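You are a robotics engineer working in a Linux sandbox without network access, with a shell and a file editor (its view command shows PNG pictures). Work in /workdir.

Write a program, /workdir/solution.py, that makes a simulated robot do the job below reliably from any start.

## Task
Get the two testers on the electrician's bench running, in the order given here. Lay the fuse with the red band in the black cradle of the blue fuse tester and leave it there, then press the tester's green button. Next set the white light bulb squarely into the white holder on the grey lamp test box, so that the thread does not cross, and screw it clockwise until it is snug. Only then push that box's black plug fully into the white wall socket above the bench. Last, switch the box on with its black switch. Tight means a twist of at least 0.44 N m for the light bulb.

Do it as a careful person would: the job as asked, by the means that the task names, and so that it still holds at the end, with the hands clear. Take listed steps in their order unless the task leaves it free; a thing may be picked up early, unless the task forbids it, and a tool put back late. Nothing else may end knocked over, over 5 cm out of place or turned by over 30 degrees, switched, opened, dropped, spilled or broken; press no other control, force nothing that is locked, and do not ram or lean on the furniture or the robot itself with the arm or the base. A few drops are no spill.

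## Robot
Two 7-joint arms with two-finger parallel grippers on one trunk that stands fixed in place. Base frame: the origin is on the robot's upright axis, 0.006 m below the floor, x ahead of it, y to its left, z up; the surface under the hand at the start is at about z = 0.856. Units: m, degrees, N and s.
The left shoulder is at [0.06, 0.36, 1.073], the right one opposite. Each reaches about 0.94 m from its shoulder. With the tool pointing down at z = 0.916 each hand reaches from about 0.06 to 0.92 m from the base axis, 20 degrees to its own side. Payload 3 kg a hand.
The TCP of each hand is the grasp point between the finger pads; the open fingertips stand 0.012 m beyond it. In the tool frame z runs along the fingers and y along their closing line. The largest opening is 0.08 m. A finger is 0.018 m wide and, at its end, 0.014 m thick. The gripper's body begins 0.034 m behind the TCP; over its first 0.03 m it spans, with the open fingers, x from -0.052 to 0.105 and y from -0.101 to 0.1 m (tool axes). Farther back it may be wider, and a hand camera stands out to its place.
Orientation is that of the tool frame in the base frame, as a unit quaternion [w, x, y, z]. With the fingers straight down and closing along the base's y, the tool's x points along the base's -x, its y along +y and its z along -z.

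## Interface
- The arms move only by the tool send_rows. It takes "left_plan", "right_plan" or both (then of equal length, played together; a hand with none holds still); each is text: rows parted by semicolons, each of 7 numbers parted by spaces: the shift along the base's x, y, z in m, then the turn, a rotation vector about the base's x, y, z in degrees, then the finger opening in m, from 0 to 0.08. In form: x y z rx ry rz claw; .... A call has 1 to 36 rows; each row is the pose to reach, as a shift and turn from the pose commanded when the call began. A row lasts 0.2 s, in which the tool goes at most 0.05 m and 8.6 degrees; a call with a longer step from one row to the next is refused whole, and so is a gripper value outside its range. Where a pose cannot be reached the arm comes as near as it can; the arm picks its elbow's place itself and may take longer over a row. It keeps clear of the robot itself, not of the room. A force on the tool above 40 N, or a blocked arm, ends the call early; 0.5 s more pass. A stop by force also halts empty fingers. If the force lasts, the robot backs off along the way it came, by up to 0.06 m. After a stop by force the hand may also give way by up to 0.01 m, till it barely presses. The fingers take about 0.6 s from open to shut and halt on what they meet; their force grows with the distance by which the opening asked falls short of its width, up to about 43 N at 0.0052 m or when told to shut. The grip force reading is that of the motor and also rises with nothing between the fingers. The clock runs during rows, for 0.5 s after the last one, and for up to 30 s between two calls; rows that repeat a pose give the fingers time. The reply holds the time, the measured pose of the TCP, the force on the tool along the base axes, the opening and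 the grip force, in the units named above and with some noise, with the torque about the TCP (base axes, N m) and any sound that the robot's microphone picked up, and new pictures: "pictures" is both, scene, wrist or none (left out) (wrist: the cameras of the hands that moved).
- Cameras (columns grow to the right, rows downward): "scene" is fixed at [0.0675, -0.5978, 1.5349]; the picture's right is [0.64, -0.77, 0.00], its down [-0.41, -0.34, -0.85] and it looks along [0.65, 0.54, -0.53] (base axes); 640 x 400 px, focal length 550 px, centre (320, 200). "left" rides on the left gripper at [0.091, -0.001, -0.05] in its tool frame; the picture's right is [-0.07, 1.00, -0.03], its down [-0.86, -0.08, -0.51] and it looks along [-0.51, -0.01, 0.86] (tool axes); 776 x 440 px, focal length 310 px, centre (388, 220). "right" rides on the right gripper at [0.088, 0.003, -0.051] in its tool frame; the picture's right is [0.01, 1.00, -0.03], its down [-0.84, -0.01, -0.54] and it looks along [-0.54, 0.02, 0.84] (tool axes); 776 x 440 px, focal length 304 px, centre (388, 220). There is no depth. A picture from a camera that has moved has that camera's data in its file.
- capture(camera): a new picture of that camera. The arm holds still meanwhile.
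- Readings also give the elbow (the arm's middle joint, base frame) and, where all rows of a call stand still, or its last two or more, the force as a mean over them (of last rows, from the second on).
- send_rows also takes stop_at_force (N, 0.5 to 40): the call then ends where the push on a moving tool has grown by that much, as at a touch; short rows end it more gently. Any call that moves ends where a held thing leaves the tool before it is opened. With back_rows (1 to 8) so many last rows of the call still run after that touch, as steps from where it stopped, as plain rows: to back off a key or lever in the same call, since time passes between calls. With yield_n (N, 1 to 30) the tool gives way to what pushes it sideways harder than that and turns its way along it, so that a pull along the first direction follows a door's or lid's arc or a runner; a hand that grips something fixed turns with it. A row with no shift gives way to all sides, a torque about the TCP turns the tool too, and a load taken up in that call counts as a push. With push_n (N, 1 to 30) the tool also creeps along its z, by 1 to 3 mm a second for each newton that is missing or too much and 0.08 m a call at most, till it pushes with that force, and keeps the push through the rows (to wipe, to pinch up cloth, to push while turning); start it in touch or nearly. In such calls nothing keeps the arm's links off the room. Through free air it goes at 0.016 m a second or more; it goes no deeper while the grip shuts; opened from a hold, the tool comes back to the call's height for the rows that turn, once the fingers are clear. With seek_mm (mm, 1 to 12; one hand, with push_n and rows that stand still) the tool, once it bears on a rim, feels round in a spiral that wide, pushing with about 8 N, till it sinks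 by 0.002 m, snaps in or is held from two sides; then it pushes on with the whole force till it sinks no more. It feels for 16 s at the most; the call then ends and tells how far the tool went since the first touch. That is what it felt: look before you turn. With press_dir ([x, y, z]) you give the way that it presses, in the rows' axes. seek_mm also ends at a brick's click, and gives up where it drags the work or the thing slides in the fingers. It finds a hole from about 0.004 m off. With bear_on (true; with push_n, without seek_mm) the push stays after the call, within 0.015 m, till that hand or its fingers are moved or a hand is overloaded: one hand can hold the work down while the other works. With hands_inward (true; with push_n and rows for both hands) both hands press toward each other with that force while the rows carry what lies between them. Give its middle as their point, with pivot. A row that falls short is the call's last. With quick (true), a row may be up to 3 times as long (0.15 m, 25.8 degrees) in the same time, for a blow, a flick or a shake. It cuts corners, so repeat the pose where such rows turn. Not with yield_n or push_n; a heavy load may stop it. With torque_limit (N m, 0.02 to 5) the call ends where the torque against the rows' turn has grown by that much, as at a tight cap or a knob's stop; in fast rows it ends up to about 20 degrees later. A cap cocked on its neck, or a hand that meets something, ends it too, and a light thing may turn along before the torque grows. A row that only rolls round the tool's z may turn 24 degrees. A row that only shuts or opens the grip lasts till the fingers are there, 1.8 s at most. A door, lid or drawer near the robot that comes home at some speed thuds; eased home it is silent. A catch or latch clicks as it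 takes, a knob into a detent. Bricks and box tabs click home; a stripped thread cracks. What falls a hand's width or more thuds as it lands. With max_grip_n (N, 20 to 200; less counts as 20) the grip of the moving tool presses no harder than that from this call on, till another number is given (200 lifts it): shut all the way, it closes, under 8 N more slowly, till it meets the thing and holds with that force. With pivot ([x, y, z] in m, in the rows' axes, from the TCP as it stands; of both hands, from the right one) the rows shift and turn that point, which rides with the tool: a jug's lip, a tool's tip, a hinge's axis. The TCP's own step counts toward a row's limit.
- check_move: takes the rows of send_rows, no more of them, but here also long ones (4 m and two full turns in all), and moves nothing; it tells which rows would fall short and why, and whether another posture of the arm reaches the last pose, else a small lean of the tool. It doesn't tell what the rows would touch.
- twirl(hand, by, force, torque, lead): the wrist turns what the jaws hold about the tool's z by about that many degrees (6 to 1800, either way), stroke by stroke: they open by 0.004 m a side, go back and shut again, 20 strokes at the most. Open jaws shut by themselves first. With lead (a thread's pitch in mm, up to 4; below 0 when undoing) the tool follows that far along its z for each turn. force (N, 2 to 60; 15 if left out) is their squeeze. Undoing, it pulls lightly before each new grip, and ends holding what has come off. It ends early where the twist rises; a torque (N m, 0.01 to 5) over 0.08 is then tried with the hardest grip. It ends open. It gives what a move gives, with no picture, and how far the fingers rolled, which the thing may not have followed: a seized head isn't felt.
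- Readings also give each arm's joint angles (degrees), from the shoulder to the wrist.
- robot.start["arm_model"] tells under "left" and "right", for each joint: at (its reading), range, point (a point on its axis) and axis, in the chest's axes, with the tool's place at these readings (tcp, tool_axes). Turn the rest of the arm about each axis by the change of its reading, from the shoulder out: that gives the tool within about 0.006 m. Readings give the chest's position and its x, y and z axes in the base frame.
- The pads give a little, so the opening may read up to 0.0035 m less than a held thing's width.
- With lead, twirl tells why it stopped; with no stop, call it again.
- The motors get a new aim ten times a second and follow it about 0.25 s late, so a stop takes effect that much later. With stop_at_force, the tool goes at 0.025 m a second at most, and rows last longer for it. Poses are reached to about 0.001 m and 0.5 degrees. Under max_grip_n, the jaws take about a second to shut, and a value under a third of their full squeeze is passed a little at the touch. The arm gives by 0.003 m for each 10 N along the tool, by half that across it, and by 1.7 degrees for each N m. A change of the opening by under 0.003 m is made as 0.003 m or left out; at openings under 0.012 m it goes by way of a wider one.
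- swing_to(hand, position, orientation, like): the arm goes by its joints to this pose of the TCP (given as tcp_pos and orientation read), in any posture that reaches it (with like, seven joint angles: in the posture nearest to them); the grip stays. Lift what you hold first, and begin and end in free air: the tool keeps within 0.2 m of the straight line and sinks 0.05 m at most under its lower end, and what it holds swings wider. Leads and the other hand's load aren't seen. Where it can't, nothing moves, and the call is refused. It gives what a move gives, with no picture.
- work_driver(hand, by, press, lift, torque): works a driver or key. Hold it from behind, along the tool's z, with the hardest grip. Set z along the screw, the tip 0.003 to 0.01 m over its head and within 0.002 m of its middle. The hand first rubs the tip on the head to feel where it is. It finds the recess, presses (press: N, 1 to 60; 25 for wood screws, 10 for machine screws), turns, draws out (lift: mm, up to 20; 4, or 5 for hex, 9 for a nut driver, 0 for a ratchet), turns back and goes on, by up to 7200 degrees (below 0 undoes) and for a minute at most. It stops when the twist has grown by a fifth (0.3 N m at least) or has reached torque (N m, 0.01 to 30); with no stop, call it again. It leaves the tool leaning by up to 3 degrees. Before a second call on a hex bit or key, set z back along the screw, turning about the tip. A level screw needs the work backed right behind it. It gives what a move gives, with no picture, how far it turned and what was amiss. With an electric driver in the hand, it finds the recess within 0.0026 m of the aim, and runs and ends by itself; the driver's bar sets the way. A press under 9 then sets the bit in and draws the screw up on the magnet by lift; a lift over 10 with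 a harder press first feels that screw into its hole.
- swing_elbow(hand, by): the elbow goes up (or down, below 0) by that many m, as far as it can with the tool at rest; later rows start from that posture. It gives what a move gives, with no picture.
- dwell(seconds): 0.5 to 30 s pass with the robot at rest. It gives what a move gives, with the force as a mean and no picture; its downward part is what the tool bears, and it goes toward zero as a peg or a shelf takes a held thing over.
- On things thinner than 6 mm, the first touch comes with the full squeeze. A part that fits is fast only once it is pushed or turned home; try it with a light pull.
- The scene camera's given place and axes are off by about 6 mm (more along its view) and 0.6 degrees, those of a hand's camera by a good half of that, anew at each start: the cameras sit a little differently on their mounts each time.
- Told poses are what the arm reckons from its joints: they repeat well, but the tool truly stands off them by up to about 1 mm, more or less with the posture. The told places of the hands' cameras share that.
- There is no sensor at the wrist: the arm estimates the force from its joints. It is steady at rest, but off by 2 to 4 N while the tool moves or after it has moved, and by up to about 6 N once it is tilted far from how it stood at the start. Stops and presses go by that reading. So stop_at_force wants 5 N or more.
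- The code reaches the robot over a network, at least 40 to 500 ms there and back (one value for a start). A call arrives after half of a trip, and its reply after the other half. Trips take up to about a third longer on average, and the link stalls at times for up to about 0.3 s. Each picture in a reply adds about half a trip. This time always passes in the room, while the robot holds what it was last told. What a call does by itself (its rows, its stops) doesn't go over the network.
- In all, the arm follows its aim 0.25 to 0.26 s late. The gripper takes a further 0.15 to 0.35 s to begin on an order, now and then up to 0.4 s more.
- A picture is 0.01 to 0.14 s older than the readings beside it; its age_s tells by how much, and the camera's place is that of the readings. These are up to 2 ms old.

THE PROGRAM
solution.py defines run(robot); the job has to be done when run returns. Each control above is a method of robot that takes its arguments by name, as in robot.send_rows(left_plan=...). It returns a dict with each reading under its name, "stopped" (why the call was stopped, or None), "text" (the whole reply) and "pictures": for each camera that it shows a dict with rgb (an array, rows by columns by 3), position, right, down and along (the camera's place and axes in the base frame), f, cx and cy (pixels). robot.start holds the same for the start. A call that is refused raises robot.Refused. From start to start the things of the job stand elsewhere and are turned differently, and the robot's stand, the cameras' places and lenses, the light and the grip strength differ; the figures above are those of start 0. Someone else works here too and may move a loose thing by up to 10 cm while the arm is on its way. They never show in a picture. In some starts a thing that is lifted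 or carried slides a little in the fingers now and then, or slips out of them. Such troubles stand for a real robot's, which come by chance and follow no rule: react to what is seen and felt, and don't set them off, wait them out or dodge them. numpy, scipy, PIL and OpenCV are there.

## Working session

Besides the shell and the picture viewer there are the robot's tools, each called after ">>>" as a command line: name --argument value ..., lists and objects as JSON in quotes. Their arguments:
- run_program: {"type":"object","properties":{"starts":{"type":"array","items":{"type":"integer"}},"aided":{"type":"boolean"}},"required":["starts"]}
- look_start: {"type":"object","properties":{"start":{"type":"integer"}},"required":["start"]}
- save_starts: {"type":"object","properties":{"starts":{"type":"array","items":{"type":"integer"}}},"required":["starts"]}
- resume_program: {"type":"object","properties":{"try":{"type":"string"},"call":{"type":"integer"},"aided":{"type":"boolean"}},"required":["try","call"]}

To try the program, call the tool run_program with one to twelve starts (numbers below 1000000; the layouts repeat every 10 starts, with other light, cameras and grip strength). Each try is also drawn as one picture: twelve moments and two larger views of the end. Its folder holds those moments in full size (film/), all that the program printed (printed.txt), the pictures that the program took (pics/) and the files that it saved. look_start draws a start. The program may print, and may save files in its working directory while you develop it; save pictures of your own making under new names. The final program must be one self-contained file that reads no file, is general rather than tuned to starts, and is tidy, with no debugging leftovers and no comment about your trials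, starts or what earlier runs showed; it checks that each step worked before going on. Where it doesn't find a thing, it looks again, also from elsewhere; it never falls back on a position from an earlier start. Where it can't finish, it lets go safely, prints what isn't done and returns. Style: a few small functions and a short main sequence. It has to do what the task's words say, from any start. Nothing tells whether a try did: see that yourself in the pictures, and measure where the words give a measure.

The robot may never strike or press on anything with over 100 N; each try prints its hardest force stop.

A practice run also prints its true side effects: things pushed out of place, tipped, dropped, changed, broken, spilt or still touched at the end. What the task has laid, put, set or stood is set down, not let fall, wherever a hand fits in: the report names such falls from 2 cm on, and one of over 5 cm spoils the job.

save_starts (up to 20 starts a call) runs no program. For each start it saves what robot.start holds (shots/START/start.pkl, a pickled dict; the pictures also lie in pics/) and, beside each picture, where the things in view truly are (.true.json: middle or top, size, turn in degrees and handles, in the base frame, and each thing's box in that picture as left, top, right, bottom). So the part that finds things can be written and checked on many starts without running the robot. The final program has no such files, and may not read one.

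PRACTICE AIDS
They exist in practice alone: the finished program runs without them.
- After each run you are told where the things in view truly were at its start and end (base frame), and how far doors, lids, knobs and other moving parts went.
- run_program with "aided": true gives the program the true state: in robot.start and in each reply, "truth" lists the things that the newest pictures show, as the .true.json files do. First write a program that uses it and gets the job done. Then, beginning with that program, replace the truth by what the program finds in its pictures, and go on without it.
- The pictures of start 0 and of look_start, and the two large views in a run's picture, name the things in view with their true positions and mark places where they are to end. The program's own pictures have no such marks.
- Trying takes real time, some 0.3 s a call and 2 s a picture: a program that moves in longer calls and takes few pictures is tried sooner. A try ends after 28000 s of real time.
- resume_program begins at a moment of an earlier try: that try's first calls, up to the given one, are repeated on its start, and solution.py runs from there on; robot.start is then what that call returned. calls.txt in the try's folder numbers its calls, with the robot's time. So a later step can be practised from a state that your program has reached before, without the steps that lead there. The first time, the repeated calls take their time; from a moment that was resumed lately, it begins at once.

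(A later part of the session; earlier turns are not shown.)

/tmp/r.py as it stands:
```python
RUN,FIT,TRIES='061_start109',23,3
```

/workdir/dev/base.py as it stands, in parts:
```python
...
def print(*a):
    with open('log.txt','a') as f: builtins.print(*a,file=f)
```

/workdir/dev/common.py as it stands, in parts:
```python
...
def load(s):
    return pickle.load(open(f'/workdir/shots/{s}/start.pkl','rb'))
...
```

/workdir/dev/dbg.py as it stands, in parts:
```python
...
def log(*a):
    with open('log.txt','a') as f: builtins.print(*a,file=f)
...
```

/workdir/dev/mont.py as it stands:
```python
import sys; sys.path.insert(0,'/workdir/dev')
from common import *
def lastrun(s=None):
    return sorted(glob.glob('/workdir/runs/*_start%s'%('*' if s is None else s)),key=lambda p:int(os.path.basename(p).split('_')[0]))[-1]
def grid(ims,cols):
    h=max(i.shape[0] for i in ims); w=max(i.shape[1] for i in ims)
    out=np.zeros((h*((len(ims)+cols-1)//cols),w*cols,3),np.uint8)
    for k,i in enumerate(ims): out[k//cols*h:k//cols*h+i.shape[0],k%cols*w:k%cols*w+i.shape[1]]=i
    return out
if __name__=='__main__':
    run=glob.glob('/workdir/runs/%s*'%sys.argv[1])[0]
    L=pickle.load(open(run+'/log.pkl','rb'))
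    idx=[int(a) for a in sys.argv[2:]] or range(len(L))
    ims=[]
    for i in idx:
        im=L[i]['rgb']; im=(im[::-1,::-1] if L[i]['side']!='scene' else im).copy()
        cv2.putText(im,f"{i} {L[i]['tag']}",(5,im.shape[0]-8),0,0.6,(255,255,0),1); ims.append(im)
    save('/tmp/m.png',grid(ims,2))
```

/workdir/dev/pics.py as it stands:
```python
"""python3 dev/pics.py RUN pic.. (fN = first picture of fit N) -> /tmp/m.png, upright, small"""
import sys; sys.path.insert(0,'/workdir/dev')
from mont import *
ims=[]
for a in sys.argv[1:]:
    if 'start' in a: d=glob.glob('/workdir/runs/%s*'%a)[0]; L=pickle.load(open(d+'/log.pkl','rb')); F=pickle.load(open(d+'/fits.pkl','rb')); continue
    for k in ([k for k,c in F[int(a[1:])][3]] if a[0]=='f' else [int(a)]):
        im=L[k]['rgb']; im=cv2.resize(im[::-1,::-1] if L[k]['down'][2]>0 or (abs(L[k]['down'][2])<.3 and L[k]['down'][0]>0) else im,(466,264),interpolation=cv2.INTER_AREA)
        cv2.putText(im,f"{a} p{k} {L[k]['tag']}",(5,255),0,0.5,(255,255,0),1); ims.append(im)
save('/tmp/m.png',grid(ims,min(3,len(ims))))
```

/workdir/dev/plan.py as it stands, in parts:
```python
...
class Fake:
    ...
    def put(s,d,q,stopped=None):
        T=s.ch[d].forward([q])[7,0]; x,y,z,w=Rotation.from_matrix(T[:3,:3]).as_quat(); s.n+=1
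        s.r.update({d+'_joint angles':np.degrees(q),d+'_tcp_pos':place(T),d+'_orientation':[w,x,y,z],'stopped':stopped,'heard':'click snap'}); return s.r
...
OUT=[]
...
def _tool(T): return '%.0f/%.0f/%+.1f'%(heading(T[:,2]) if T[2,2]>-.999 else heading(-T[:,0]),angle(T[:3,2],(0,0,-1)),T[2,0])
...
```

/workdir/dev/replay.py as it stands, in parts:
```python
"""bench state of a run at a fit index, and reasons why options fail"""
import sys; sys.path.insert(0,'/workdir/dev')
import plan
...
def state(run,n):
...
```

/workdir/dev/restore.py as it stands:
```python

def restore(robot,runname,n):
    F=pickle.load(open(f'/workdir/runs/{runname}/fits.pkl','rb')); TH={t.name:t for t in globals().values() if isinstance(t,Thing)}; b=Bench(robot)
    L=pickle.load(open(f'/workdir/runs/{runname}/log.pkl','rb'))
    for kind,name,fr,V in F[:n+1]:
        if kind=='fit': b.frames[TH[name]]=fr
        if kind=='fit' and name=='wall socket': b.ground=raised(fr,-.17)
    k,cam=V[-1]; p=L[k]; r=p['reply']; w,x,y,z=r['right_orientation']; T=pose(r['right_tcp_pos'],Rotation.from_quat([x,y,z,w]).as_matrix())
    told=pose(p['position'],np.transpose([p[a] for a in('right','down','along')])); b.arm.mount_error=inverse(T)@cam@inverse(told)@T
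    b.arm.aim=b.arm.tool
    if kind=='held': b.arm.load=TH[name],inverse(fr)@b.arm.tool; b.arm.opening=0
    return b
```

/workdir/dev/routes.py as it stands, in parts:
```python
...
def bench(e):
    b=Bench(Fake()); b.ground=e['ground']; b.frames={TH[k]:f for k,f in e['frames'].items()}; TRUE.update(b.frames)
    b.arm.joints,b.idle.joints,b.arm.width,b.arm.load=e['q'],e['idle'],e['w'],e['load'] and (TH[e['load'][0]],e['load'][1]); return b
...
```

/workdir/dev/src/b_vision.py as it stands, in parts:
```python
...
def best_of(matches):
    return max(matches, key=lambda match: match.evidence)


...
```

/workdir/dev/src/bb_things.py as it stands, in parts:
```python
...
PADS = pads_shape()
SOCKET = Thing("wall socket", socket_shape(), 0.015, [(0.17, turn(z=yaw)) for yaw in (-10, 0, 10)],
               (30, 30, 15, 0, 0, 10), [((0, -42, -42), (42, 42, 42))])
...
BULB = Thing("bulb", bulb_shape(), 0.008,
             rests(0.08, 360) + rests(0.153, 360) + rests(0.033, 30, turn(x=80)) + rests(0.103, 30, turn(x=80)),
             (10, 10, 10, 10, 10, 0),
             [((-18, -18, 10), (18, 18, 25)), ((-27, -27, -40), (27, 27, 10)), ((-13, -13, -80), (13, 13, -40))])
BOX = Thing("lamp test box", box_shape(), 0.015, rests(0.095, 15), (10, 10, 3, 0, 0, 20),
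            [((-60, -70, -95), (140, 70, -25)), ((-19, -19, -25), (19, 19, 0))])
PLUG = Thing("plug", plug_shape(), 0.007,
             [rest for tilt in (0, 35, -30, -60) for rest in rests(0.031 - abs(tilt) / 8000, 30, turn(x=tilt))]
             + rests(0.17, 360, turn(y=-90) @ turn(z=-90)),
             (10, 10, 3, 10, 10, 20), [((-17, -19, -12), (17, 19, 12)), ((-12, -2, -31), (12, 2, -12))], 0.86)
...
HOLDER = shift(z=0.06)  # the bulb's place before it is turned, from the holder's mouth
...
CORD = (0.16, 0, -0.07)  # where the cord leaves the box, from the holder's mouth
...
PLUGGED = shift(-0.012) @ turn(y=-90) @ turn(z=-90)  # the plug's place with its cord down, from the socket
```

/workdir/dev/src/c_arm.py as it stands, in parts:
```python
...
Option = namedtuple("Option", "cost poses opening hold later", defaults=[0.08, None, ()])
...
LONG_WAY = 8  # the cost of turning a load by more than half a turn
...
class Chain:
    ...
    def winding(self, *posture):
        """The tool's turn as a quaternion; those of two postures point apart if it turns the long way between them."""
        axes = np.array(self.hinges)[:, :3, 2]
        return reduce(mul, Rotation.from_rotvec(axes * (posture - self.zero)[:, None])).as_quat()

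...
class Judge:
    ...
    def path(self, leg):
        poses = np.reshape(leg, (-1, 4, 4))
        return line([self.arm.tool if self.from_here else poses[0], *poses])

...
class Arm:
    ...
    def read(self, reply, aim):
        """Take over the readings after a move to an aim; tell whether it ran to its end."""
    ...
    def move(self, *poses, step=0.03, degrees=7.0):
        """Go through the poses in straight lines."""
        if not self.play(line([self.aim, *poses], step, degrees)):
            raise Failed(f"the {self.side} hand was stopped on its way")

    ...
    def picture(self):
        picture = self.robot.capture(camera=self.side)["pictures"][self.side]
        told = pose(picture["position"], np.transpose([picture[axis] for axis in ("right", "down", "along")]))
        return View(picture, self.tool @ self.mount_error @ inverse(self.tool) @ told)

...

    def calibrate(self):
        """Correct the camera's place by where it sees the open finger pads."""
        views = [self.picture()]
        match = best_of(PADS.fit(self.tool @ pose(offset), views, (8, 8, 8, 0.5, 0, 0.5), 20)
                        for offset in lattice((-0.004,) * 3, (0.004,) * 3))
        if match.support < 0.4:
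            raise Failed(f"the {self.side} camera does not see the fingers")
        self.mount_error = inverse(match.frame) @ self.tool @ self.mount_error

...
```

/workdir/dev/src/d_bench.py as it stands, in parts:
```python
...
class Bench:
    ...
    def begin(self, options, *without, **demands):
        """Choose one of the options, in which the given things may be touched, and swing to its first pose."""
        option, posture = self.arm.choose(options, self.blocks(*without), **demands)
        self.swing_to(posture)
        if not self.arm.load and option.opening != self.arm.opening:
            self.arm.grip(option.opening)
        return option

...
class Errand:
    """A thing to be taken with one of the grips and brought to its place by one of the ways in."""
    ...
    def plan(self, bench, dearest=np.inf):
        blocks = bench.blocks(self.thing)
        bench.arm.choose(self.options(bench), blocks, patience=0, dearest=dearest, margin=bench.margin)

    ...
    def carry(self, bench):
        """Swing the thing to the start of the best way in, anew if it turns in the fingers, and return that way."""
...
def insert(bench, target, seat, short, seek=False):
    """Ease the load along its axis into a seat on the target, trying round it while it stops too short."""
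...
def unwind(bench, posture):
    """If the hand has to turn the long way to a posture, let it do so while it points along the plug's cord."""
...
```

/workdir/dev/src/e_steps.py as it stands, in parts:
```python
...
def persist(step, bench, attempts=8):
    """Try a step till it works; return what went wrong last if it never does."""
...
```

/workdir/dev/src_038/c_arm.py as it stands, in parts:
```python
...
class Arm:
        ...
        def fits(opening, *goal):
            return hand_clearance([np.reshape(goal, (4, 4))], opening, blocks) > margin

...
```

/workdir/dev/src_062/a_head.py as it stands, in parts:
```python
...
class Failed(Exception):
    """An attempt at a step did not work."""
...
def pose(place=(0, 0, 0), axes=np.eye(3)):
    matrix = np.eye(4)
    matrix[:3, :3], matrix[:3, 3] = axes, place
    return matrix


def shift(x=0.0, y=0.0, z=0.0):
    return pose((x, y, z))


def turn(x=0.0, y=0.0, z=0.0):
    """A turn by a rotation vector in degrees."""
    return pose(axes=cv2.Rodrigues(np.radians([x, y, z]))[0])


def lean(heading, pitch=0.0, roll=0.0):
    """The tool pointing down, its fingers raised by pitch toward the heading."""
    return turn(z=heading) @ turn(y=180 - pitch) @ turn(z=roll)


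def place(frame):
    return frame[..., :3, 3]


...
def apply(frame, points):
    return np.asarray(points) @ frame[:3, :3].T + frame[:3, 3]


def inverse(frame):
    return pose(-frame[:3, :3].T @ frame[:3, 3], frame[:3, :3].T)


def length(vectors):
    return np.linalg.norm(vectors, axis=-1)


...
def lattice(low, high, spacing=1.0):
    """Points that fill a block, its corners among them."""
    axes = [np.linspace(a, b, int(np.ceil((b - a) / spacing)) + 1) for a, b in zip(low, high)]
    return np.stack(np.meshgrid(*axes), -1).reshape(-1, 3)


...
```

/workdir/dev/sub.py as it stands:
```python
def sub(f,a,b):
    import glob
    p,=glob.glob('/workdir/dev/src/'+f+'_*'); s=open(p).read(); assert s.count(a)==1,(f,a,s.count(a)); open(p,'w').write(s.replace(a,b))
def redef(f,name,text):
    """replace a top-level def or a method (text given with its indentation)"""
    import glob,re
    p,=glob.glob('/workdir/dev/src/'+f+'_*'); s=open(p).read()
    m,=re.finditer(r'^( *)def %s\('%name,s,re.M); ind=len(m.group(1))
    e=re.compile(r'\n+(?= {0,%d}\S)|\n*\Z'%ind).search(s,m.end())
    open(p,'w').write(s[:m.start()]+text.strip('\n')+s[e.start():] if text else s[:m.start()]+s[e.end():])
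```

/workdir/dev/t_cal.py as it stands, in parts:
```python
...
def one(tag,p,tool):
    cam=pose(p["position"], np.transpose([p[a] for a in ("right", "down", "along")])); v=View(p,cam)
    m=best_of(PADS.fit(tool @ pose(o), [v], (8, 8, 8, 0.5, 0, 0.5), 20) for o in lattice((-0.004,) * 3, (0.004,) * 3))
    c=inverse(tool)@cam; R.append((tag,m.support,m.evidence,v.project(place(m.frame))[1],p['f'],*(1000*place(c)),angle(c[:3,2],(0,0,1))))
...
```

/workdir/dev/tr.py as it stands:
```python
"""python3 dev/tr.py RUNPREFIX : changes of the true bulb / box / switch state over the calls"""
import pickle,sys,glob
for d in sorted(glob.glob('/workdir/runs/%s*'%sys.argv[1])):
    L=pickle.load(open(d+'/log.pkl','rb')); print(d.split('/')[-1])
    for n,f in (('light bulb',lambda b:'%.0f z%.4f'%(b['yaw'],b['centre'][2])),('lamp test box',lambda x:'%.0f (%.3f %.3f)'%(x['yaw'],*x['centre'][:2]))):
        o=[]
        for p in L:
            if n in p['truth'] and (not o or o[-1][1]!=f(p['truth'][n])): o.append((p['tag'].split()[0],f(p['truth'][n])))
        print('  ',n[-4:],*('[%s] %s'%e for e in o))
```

```bash
cd /workdir && python3 - <<'E'
import sys; sys.path.insert(0,'dev')
from sub import *
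redef('c','calibrate','''    def calibrate(self):
        """Correct the camera's place by where it sees the open finger pads."""
        fit = partial(PADS.fit, views=[self.picture()], slack=(8, 8, 8, 0.5, 0, 0.5), widest=20)
        match = best_of(fit(self.tool @ pose(offset)) for offset in lattice((-0.012,) * 3, (0.012,) * 3, 0.006))
        if match.support < 0.45:
            raise Failed(f"the {self.side} camera does not see the fingers")
        self.mount_error = inverse(match.frame) @ self.tool @ self.mount_error
''')
s=open('dev/t_cal.py').read().replace("for o in lattice((-0.004,) * 3, (0.004,) * 3))","for o in lattice((-0.012,) * 3, (0.012,) * 3,.006)); m0=best_of(PADS.fit(tool @ pose(o), [v], (8, 8, 8, 0.5, 0, 0.5), 20) for o in lattice((-0.004,) * 3, (0.004,) * 3))\n    if length(place(m.frame-m0.frame))>.001: print(tag,'%.2f %.0f / %.2f %.0f'%(m.support,m.evidence,m0.support,m0.evidence),(1000*place(inverse(m.frame)@tool)).round(1),(1000*place(inverse(m0.frame)@tool)).round(1))").replace("[:12]","[:4]")
open('dev/t_cal.py','w').write(s)
E
time python3 dev/t_cal.py; A='## plug_in' W=110 dev/lg 064_start117 '^[.!](15[7-9]|16[0-9]|17[0-7]) '; ls runs/064_start117/film
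```

```text
116l 0.66 30 / 0.36 4 [  4.4 -11.6  -3.8] [11.4 -8.5 -9. ]
100r sup 0.57 ev 13 row 457 f 339 at 89 1 -50 tilt 29.8
106r sup 0.60 ev 19 row 423 f 329 at 87 -3 -49 tilt 30.1
110l sup 0.61 ev 20 row 420 f 330 at 94 2 -49 tilt 29.9
117r sup 0.65 ev 21 row 429 f 345 at 93 1 -49 tilt 31.0
152
[[  0.57  13.38 323.71 271.2   83.59  -6.98 -54.58  29.23]
 [  0.64  23.24 334.22 273.06  84.55  -6.38 -53.54  29.84]
 [  0.69  32.26 372.62 307.85  90.37  -1.22 -50.54  34.7 ]
 [  0.74  36.3  415.81 338.58  95.64   5.02 -47.3   38.84]
 [  0.75  37.54 456.72 344.7   97.29   6.4  -46.41  39.38]]
=== 064_start117
.157 swing_to r t 323.9 [0.9037, -0.2654, 0.9336] F [0.5, 1.4, 1.1] M [-0.16, 0.1, -0.26] w 0.0799 dq 0.8 
.158 r t 325.8 [0.9037, -0.2654, 0.9338] F [0.5, 1.3, 1.2] M [-0.14, 0.11, -0.27] w 0.0518 
.159 picture 39
.160 r t 333.0 [0.9204, -0.2662, 0.8886] F [0.2, 1.5, -0.2] M [-0.18, 0.03, -0.29] w 0.0518 {'force': 9} 
.161 r t 335.1 [0.9205, -0.2665, 0.8888] F [0.4, 2.5, 2.4] M [-0.31, 0.02, -0.27] w 0.04 
.162 r t 336.4 [0.9203, -0.2663, 0.8996] F [-0.4, 2.5, -1.3] M [-0.26, -0.05, -0.42] w 0.04 
.163 r t 340.3 [0.8742, -0.2232, 0.9774] F [1.1, 0.2, -2.3] M [-0.11, 0.02, -0.32] w 0.0398 
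.164 picture 40
.165 swing_to r t 345.2 [0.8131, -0.2106, 1.0123] F [-1.0, 0.8, -4.5] M [-0.05, -0.18, -0.42] w 0.0398 dq 2.3 
.166 swing_to r t 347.5 [0.7328, -0.2547, 1.0066] F [-0.9, 0.9, -2.9] M [-0.3, -0.11, -0.14] w 0.0394 dq 1.7 
.167 r t 355.5 [0.7324, -0.2553, 1.0076] F [-0.1, -1.9, -3.5] M [-0.17, 0.03, -0.26] w 0.0398 
.168 r t 357.2 [0.7324, -0.2552, 1.0071] F [-0.7, -1.1, -1.7] M [-0.25, -0.01, -0.1] w 0.0398 
.169 swing_to r t 359.1 [0.7999, -0.2438, 1.0191] F [-1.1, -1.1, -3.3] M [-0.29, -0.05, -0.16] w 0.0398 dq 0.8
.170 swing_to r t 361.4 [0.8599, -0.295, 0.9959] F [0.5, 2.3, -1.5] M [-0.42, 0.14, -0.42] w 0.0398 dq 2.4 
.171 swing_to r t 363.0 [0.885, -0.3321, 1.0022] F [1.7, 2.4, -3.2] M [-0.25, 0.18, -0.68] w 0.0398 dq 2.6 
.172 swing_to r t 364.4 [0.8935, -0.3401, 0.9983] F [1.5, 2.8, -3.1] M [-0.1, 0.17, -0.62] w 0.0398 dq 2.9 
.173 swing_to r t 365.6 [0.9021, -0.3472, 1.0145] F [1.5, 2.4, -2.5] M [-0.04, 0.01, -0.65] w 0.0398 dq 0.3 
.174 swing_to r t 367.1 [0.904, -0.3441, 1.0134] F [0.7, 3.1, -2.3] M [0.04, 0.1, -0.72] w 0.0398 dq 1.7 
.175 picture 41
.176 picture 42
.177 r t 369.5 [0.9049, -0.345, 1.0127] F [0.6, 3.0, -2.3] M [0.09, 0.21, -0.66] w 0.0398 
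00_0s.png
01_43s.png
02_62s.png
03_86s.png
04_115s.png
05_145s.png
06_172s.png
07_215s.png
08_273s.png
09_345s.png
10_407s.png
11_490s.png
real	1m18.768s
user	1m17.197s
sys	0m1.274s
```

```bash
cd /workdir && python3 dev/pics.py 064_start117 39 40 f9 41 f10 45
```

```text
(no output)
```

View /tmp/m.png

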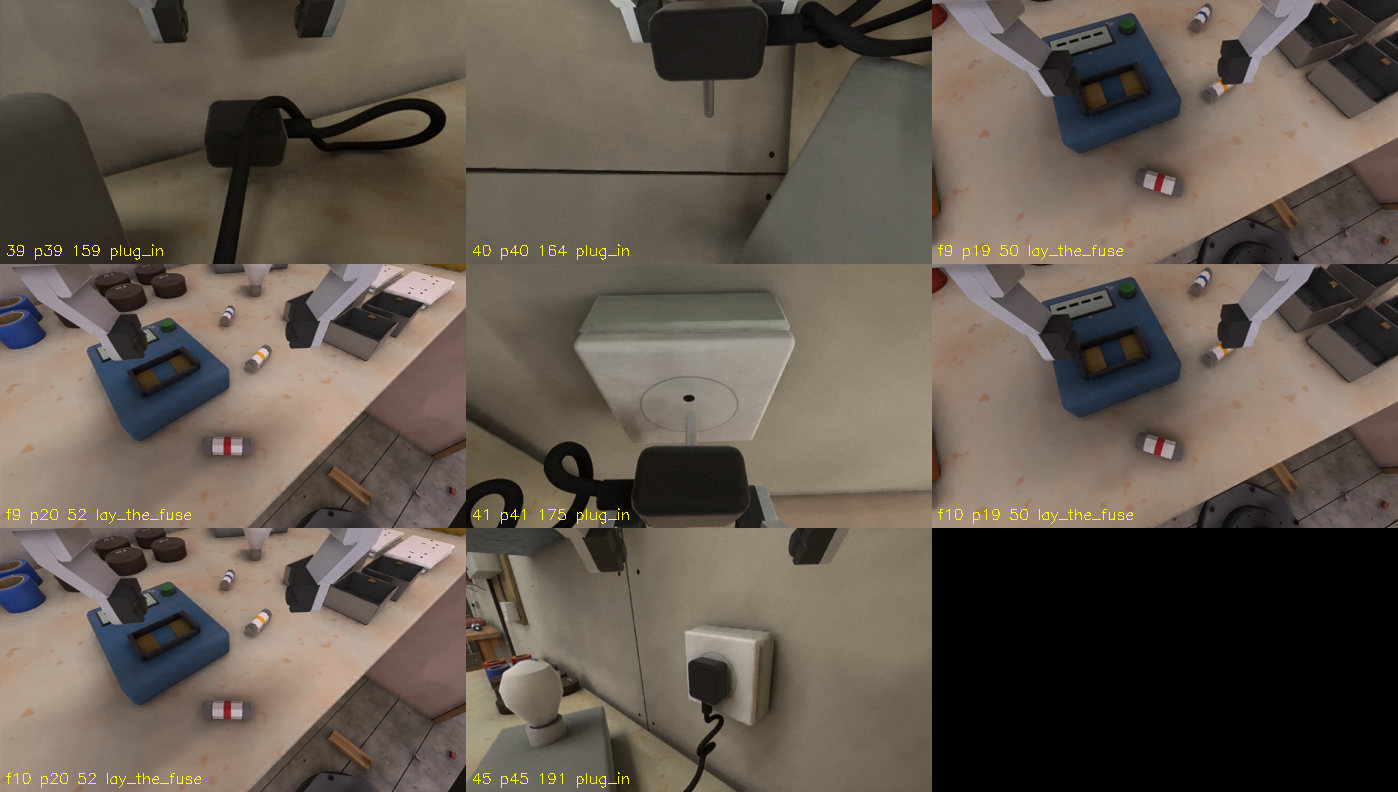

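```bash
cd /workdir && for d in runs/05[6-9]*7 runs/06*7; do r=${d##*/}; python3 dev/tr.py $r 2>/dev/null | grep box | sed 's/) .*\[/) [/' | tr '\n' ' '; echo $r; sed -n '/## plug_in/,$p' $d/log.txt | grep -E -B2 'held plug' | grep -o 'q \[[^]]*\]' | head -2 | tr '\n' ' '; sed -n '/## plug_in/,$p' $d/log.txt | grep -m1 chose; done; python3 - <<'E'
import pickle,cv2,numpy as np
out=[]
for r in ('060_start27','061_start107'):
    L=[p for p in pickle.load(open(f'/workdir/runs/{r}/log.pkl','rb')) if 'plug_in' in p['tag']]
    out.append(np.hstack([cv2.resize(L[i]['rgb'][...,::-1],None,fx=.5,fy=.5) for i in(3,4,-2)]))
cv2.imwrite('/tmp/m.png',np.vstack(out))
E
```

```text
    box [0] -116 (0.842 -0.091) [172] -80 (0.870 -0.198) 056_start17
q [8, 58, -4, 66, -36, 19, 58] q [18, 48, -18, 79, -40, 43, 100] # chose cost 4.2 head -15 lean 43 xz -0.7 -> head -60 lean 43 xz -0.7 gap 9 14 open 0.052
    box [0] -116 (0.842 -0.091) 057_start17
# chose cost 6.3 head 52 lean 56 xz 0.8 -> head 52 lean 56 xz 0.8 gap 5 16 open 0.050
    box [0] -116 (0.842 -0.091) [97] -120 (0.819 -0.102) 058_start17
q [-12, 72, 45, 46, 18, 55, 19] q [-8, 44, 17, 83, -144, 47, -129] # chose cost -3.4 head -14 lean 38 xz -0.6 -> head -22 lean 90 xz -0.0 gap 12 38 open 0.052
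    box [0] -117 (0.842 -0.090) [174] -115 (0.850 -0.093) 059_start27
# chose cost 2.5 head -12 lean 40 xz 0.1 -> head -12 lean 90 xz 1.0 gap 6 37 open 0.050
    box [0] -117 (0.842 -0.090) [236] -115 (0.832 -0.117) 059_start7
q [-36, 74, 69, 84, 8, 10, 11] q [-8, 46, 19, 84, -143, 52, -134] # chose cost -3.4 head -12 lean 42 xz -0.7 -> head -21 lean 90 xz -0.0 gap 12 38 open 0.052
    box [0] -117 (0.842 -0.090) [195] -112 (0.837 -0.117) 060_start27
q [-36, 72, 68, 86, 3, 4, 18] q [-9, 46, 20, 83, -140, 54, -134] # chose cost -7.2 head -15 lean 39 xz -0.6 -> head -27 lean 90 xz -0.0 gap 12 37 open 0.052
    box [0] -117 (0.842 -0.090) [192] -110 (0.826 -0.121) 061_start107
q [-36, 70, 68, 84, 11, 11, 12] q [-9, 43, 18, 83, -146, 46, -129] # chose cost -7.4 head -14 lean 39 xz -0.6 -> head -21 lean 90 xz -0.0 gap 12 38 open 0.052
    box [0] -117 (0.842 -0.090) [232] -108 (0.808 -0.177) 064_start117
q [-37, 72, 64, 92, -10, -10, 39] q [13, 44, -13, 82, -145, 37, -110] # chose cost -7.5 head -12 lean 39 xz -0.6 -> head -17 lean 90 xz -0.0 gap 15 39 open 0.052
```

View /tmp/m.png

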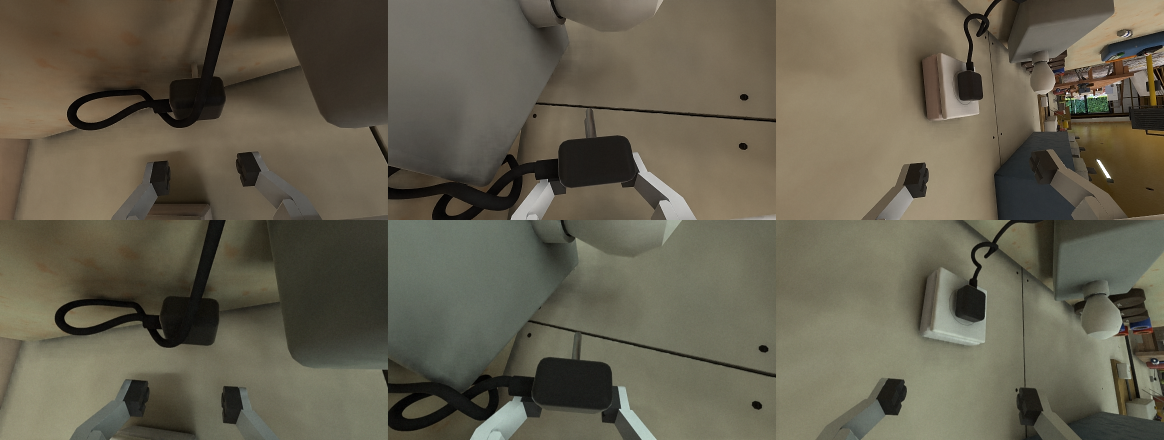

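```bash
cd /workdir && python3 - <<'E'
import sys; sys.path.insert(0,'dev')
from sub import *
redef('d','unwind','''def unwind(bench, posture):
    """If the hand has to turn the long way to a posture, let it do so while it points along the plug's slack cord."""
    arm, outlet, options = bench.arm, pose(apply(bench.frames[BOX], CORD)), []
    if arm.chain.winding(*arm.joints) @ arm.chain.winding(*posture) > 0:
        return
    for side, pitch, roll, far in product(range(-90, 91, 45), (10, 30, 50), range(0, 360, 30), (0.12, 0.16)):
        tools = outlet @ lean(side, pitch, roll) @ shift(z=-far) @ [turn(z=more) for more in (0, 140, 280)]
        options += [Option(pitch / 40 + 50 * (far - 0.12), poses, arm.width) for poses in (tools, tools[::-1])]
    arm.move(*bench.begin(options, dearest=LONG_WAY).poses)
''')
E
echo "RUN,FIT,TRIES='064_start117',27,1" > /tmp/r.py; cat > dev/x_plug.py <<'E'

def run(robot):
    b=restore(robot,RUN,FIT); b.frames[BULB]=b.frames[BOX]@HOLDER
    persist(plug_in,b,TRIES)
E
dev/mk dev/restore.py /tmp/r.py dev/x_plug.py; grep '## plug_in' runs/064_start117/log.txt
```

```text
## plug_in call 145 cpu 50
```

>>> resume_program --try "064_start117" --call 145 --aided true

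```text
start 117: the program ran to its end; ended at 413 s after 52 calls; force stops 2, the hardest at 43 N; side effects: none; picture: runs/065_start117/film.png
truly, at the start (base frame, m): red fuse middle [0.395, 0.271, 0.852], turned 54.0 degrees; fuse cradle top [0.497, 0.288, 0.884], turned -86.0 degrees; fuse test button middle [0.585, 0.249, 0.888], slid to -0.0 (shut 0.0, open 0.004); lamp test box middle [0.842, -0.09, 0.89], turned -117.0 degrees; lamp test box plug middle [0.917, -0.258, 0.866], turned -13.0 degrees; lamp test box socket middle [0.963, -0.324, 1.013], turned -85.0 degrees; lamp test switch middle [0.746, -0.098, 0.872], turned to -0.0 degrees (shut 0.0, open 50.0); cable connector middle [0.778, 0.242, 1.356], turned -102.0 degrees; cable connector middle [0.815, 0.066, 1.291], turned 70.0 degrees; caps drawer middle [0.834, 0.168, 1.3], slid to 0.0251 (shut 0.0, open 0.128); spares drawer middle [0.842, 0.068, 1.3], slid to 0.0251 (shut 0.0, open 0.128); couplers drawer middle [0.834, 0.168, 1.235], slid to 0.0253 (shut 0.0, open 0.128); pins packet middle [0.849, 0.069, 1.363], turned -89.0 degrees; chocs drawer middle [0.826, 0.267, 1.365], slid to 0.0251 (shut 0.0, open 0.128); blanks drawer middle [0.859, 0.17, 1.365], slid to 0.0 (shut 0.0, open 0.128); ties packet middle [0.849, 0.069, 1.428], turned -89.0 degrees
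truly, at the end (base frame, m): red fuse middle [0.497, 0.29, 0.893], turned 94.0 degrees; fuse cradle top [0.497, 0.288, 0.884], turned -86.0 degrees; fuse test button middle [0.585, 0.249, 0.888], slid to -0.0 (shut 0.0, open 0.004); lamp test box middle [0.839, -0.103, 0.89], turned -116.0 degrees; lamp test box plug middle [0.949, -0.325, 1.013], turned -86.0 degrees; lamp test box socket middle [0.963, -0.324, 1.013], turned -85.0 degrees; lamp test switch middle [0.743, -0.112, 0.872], turned to -0.0 degrees (shut 0.0, open 50.0); markers drawer middle [0.857, -0.132, 1.235], slid to 0.0255 (shut 0.0, open 0.128); lamp test box cord middle [0.888, -0.287, 0.905]; saddles drawer middle [0.882, -0.13, 1.3], slid to -0.0 (shut 0.0, open 0.128); earths drawer middle [0.882, -0.13, 1.365], slid to 0.0 (shut 0.0, open 0.128); light bulb middle [0.857, -0.067, 0.968], turned 74.0 degrees; lock rings drawer middle [0.849, -0.032, 1.235], slid to 0.0254 (shut 0.0, open 0.128); crimps packet middle [0.852, -0.032, 1.298], turned -85.0 degrees; crimps drawer middle [0.849, -0.032, 1.3], slid to 0.0255 (shut 0.0, open 0.128); clips drawer middle [0.882, -0.13, 1.43], slid to 0.0 (shut 0.0, open 0.128)
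truly, parts that move: fuse test button slides from 0 (shut) to 4 (open) mm: -0 at the start, -0 to 3 on the way, -0 at the end; lamp test switch turns from 0 (shut) to 50 (open) degrees: -0 at the start, -0 to -0 on the way, -0 at the end; caps drawer slides from 0 (shut) to 128 (open) mm: 25.1 at the start, 25.1 to 25.1 on the way, 25.1 at the end; spares drawer slides from 0 (shut) to 128 (open) mm: 25.1 at the start, 25.1 to 25.1 on the way, 25.1 at the end; couplers drawer slides from 0 (shut) to 128 (open) mm: 25.3 at the start, 25.3 to 25.3 on the way, 25.3 at the end; chocs drawer slides from 0 (shut) to 128 (open) mm: 25.1 at the start, 25.1 to 25.1 on the way, 25.1 at the end; blanks drawer slides from 0 (shut) to 128 (open) mm: 0 at the start, 0 to 0 on the way, 0 at the end; markers drawer slides from 0 (shut) to 128 (open) mm: 25.5 at the start, 25.5 to 25.5 on the way, 25.5 at the end
```

```bash
cd /workdir && W=125 dev/lg 065_start117 '^[!]|FAILED|chose|route|^[.](1[6-9]|2[0-9]) .*F'; cat > /tmp/u.py <<'E'
import sys; sys.path.insert(0,'/workdir/dev')
from replay import *
for run in ('064_start117','061_start107','060_start27','059_start7'):
    F=pickle.load(open(f'/workdir/runs/{run}/fits.pkl','rb')); n=[i for i,f in enumerate(F) if f[:2]==('held','plug')][0]
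    b,F=state(run,n); b.frames[BULB]=b.frames[BOX]@HOLDER; a=b.arm; a.load=PLUG,inverse(F[n][2])@a.tool; a.opening=0; a.robot.w=.04; a.robot.put('right',a.joints); a.robot.cmd['right']=a.aim=a.tool
    mv=a.move; a.move=lambda *p,**k:(print('unwind at',plan._tool(p[0]),'%.2f'%length(place(p[0])-apply(b.frames[BOX],CORD))),mv(*p,**k))
    t=time.time(); Errand(PLUG,[],[Option(0, b.frames[SOCKET] @ PLUGGED @ [shift(z=0.028), shift(z=0.005)])]).carry(b); print(run,OUT,'%.0f'%(time.time()-t)); OUT.clear()
E
python3 /tmp/u.py
```

```text
=== 065_start117
# chose cost -7.5 -13/38/-0.6 -> -17/90/-0.0 gap 14 39 open 0.052
.16 r t 335.2 [0.9208, -0.2667, 0.8882] F [0.7, 1.5, 2.6] M [-0.17, 0.12, -0.28] w 0.04 
.17 r t 336.6 [0.9201, -0.2667, 0.8994] F [-0.2, 2.0, -1.3] M [-0.24, -0.05, -0.36] w 0.04 
.18 r t 341.2 [0.874, -0.2227, 0.9759] F [0.9, 0.2, -2.3] M [-0.09, -0.05, -0.42] w 0.0398 
# chose cost 0.0 -16/89/-0.0 -> -16/89/-0.0 gap 40 open 0.050
# chose cost 0.2 90/10/-0.2 -> 90/10/0.1 gap 13 open 0.040
.20 swing_to r t 346.9 [0.8645, -0.1764, 0.9873] F [0.2, -1.6, -1.6] M [-0.38, -0.03, -0.17] w 0.0398 dq 1.0 
.21 swing_to r t 348.3 [0.8423, -0.1578, 0.9856] F [1.3, -1.4, -2.4] M [-0.19, -0.02, -0.03] w 0.0398 dq 0.7 
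.22 swing_to r t 349.7 [0.8167, -0.1727, 0.9804] F [0.4, -0.7, -4.5] M [0.05, -0.43, -0.07] w 0.0398 dq 4.4 
.23 swing_to r t 351.1 [0.7892, -0.2183, 0.9868] F [0.1, 1.8, -2.8] M [-0.16, -0.19, -0.01] w 0.0398 dq 4.2 
.24 r t 359.1 [0.7887, -0.2188, 0.987] F [-1.8, -0.6, -2.9] M [-0.08, -0.13, 0.02] w 0.0398 
.25 r t 360.8 [0.7885, -0.2188, 0.9865] F [-1.4, -0.3, -2.8] M [-0.2, -0.25, -0.06] w 0.04 
# chose cost 0.0 -16/89/-0.0 -> -16/89/-0.0 gap 40 open 0.050
.26 swing_to r t 363.2 [0.8163, -0.2639, 0.9911] F [-1.6, 1.7, -2.4] M [-0.4, -0.02, -0.06] w 0.04 dq 2.4 
.27 swing_to r t 364.9 [0.8454, -0.3535, 1.005] F [-1.2, 4.0, -2.3] M [-0.33, 0.09, -0.2] w 0.04 dq 3.1 
.28 swing_to r t 366.2 [0.865, -0.3986, 0.9936] F [1.1, 4.4, -2.2] M [-0.17, 0.14, -0.16] w 0.04 dq 1.0 
.29 swing_to r t 367.8 [0.8916, -0.3773, 0.9921] F [0.5, 2.7, -1.8] M [-0.08, 0.23, -0.41] w 0.04 dq 2.6 
!35 r t 374.9 [0.9127, -0.3414, 1.0121] F [0.5, 3.4, -1.7] M [0.03, 0.18, -0.67] w 0.04 {'force': 6} 
!36 r t 382.8 [0.9222, -0.3459, 1.0152] F [3.1, 3.0, -2.3] M [-0.14, 0.04, -0.57] w 0.0398 {'push_n': 12, 'seek_mm': 6} 
!38 r t 386.2 [0.9258, -0.3438, 1.015] F [1.6, 0.9, -1.1] M [-0.13, -0.15, -0.46] w 0.0398 {'push_n': 30} 
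!39 r t 391.7 [0.9322, -0.3431, 1.0135] F [-3.2, 0.2, 0.6] M [-0.09, 0.19, -0.51] w 0.04 {'push_n': 30} snap 
unwind at 90/10/+0.2 0.12
064_start117 ['<L3 r1.00 s2 d4 0s>', '<L671 r0.88 s8 d7 2s>'] 6
unwind at 90/30/+0.5 0.12
061_start107 ['<L80 r1.00 s4 d3 0s>', '<L120 r1.00 s5 d5 0s>'] 4
unwind at 90/10/+0.2 0.12
060_start27 ['<L3 r1.00 s2 d4 0s>', '<L430 r1.00 s6 d5 1s>'] 4
unwind at 45/30/+0.1 0.12
059_start7 ['<L49 r1.00 s4 d3 0s>', '<L127 r1.00 s5 d5 0s>'] 4
```

```bash
cd /workdir && dev/mk && rm -rf dev/src_065 && cp -r dev/src dev/src_065 && df -h /workdir | tail -1
```

```text
/dev/vda        252G   12G   70G  14% /
```

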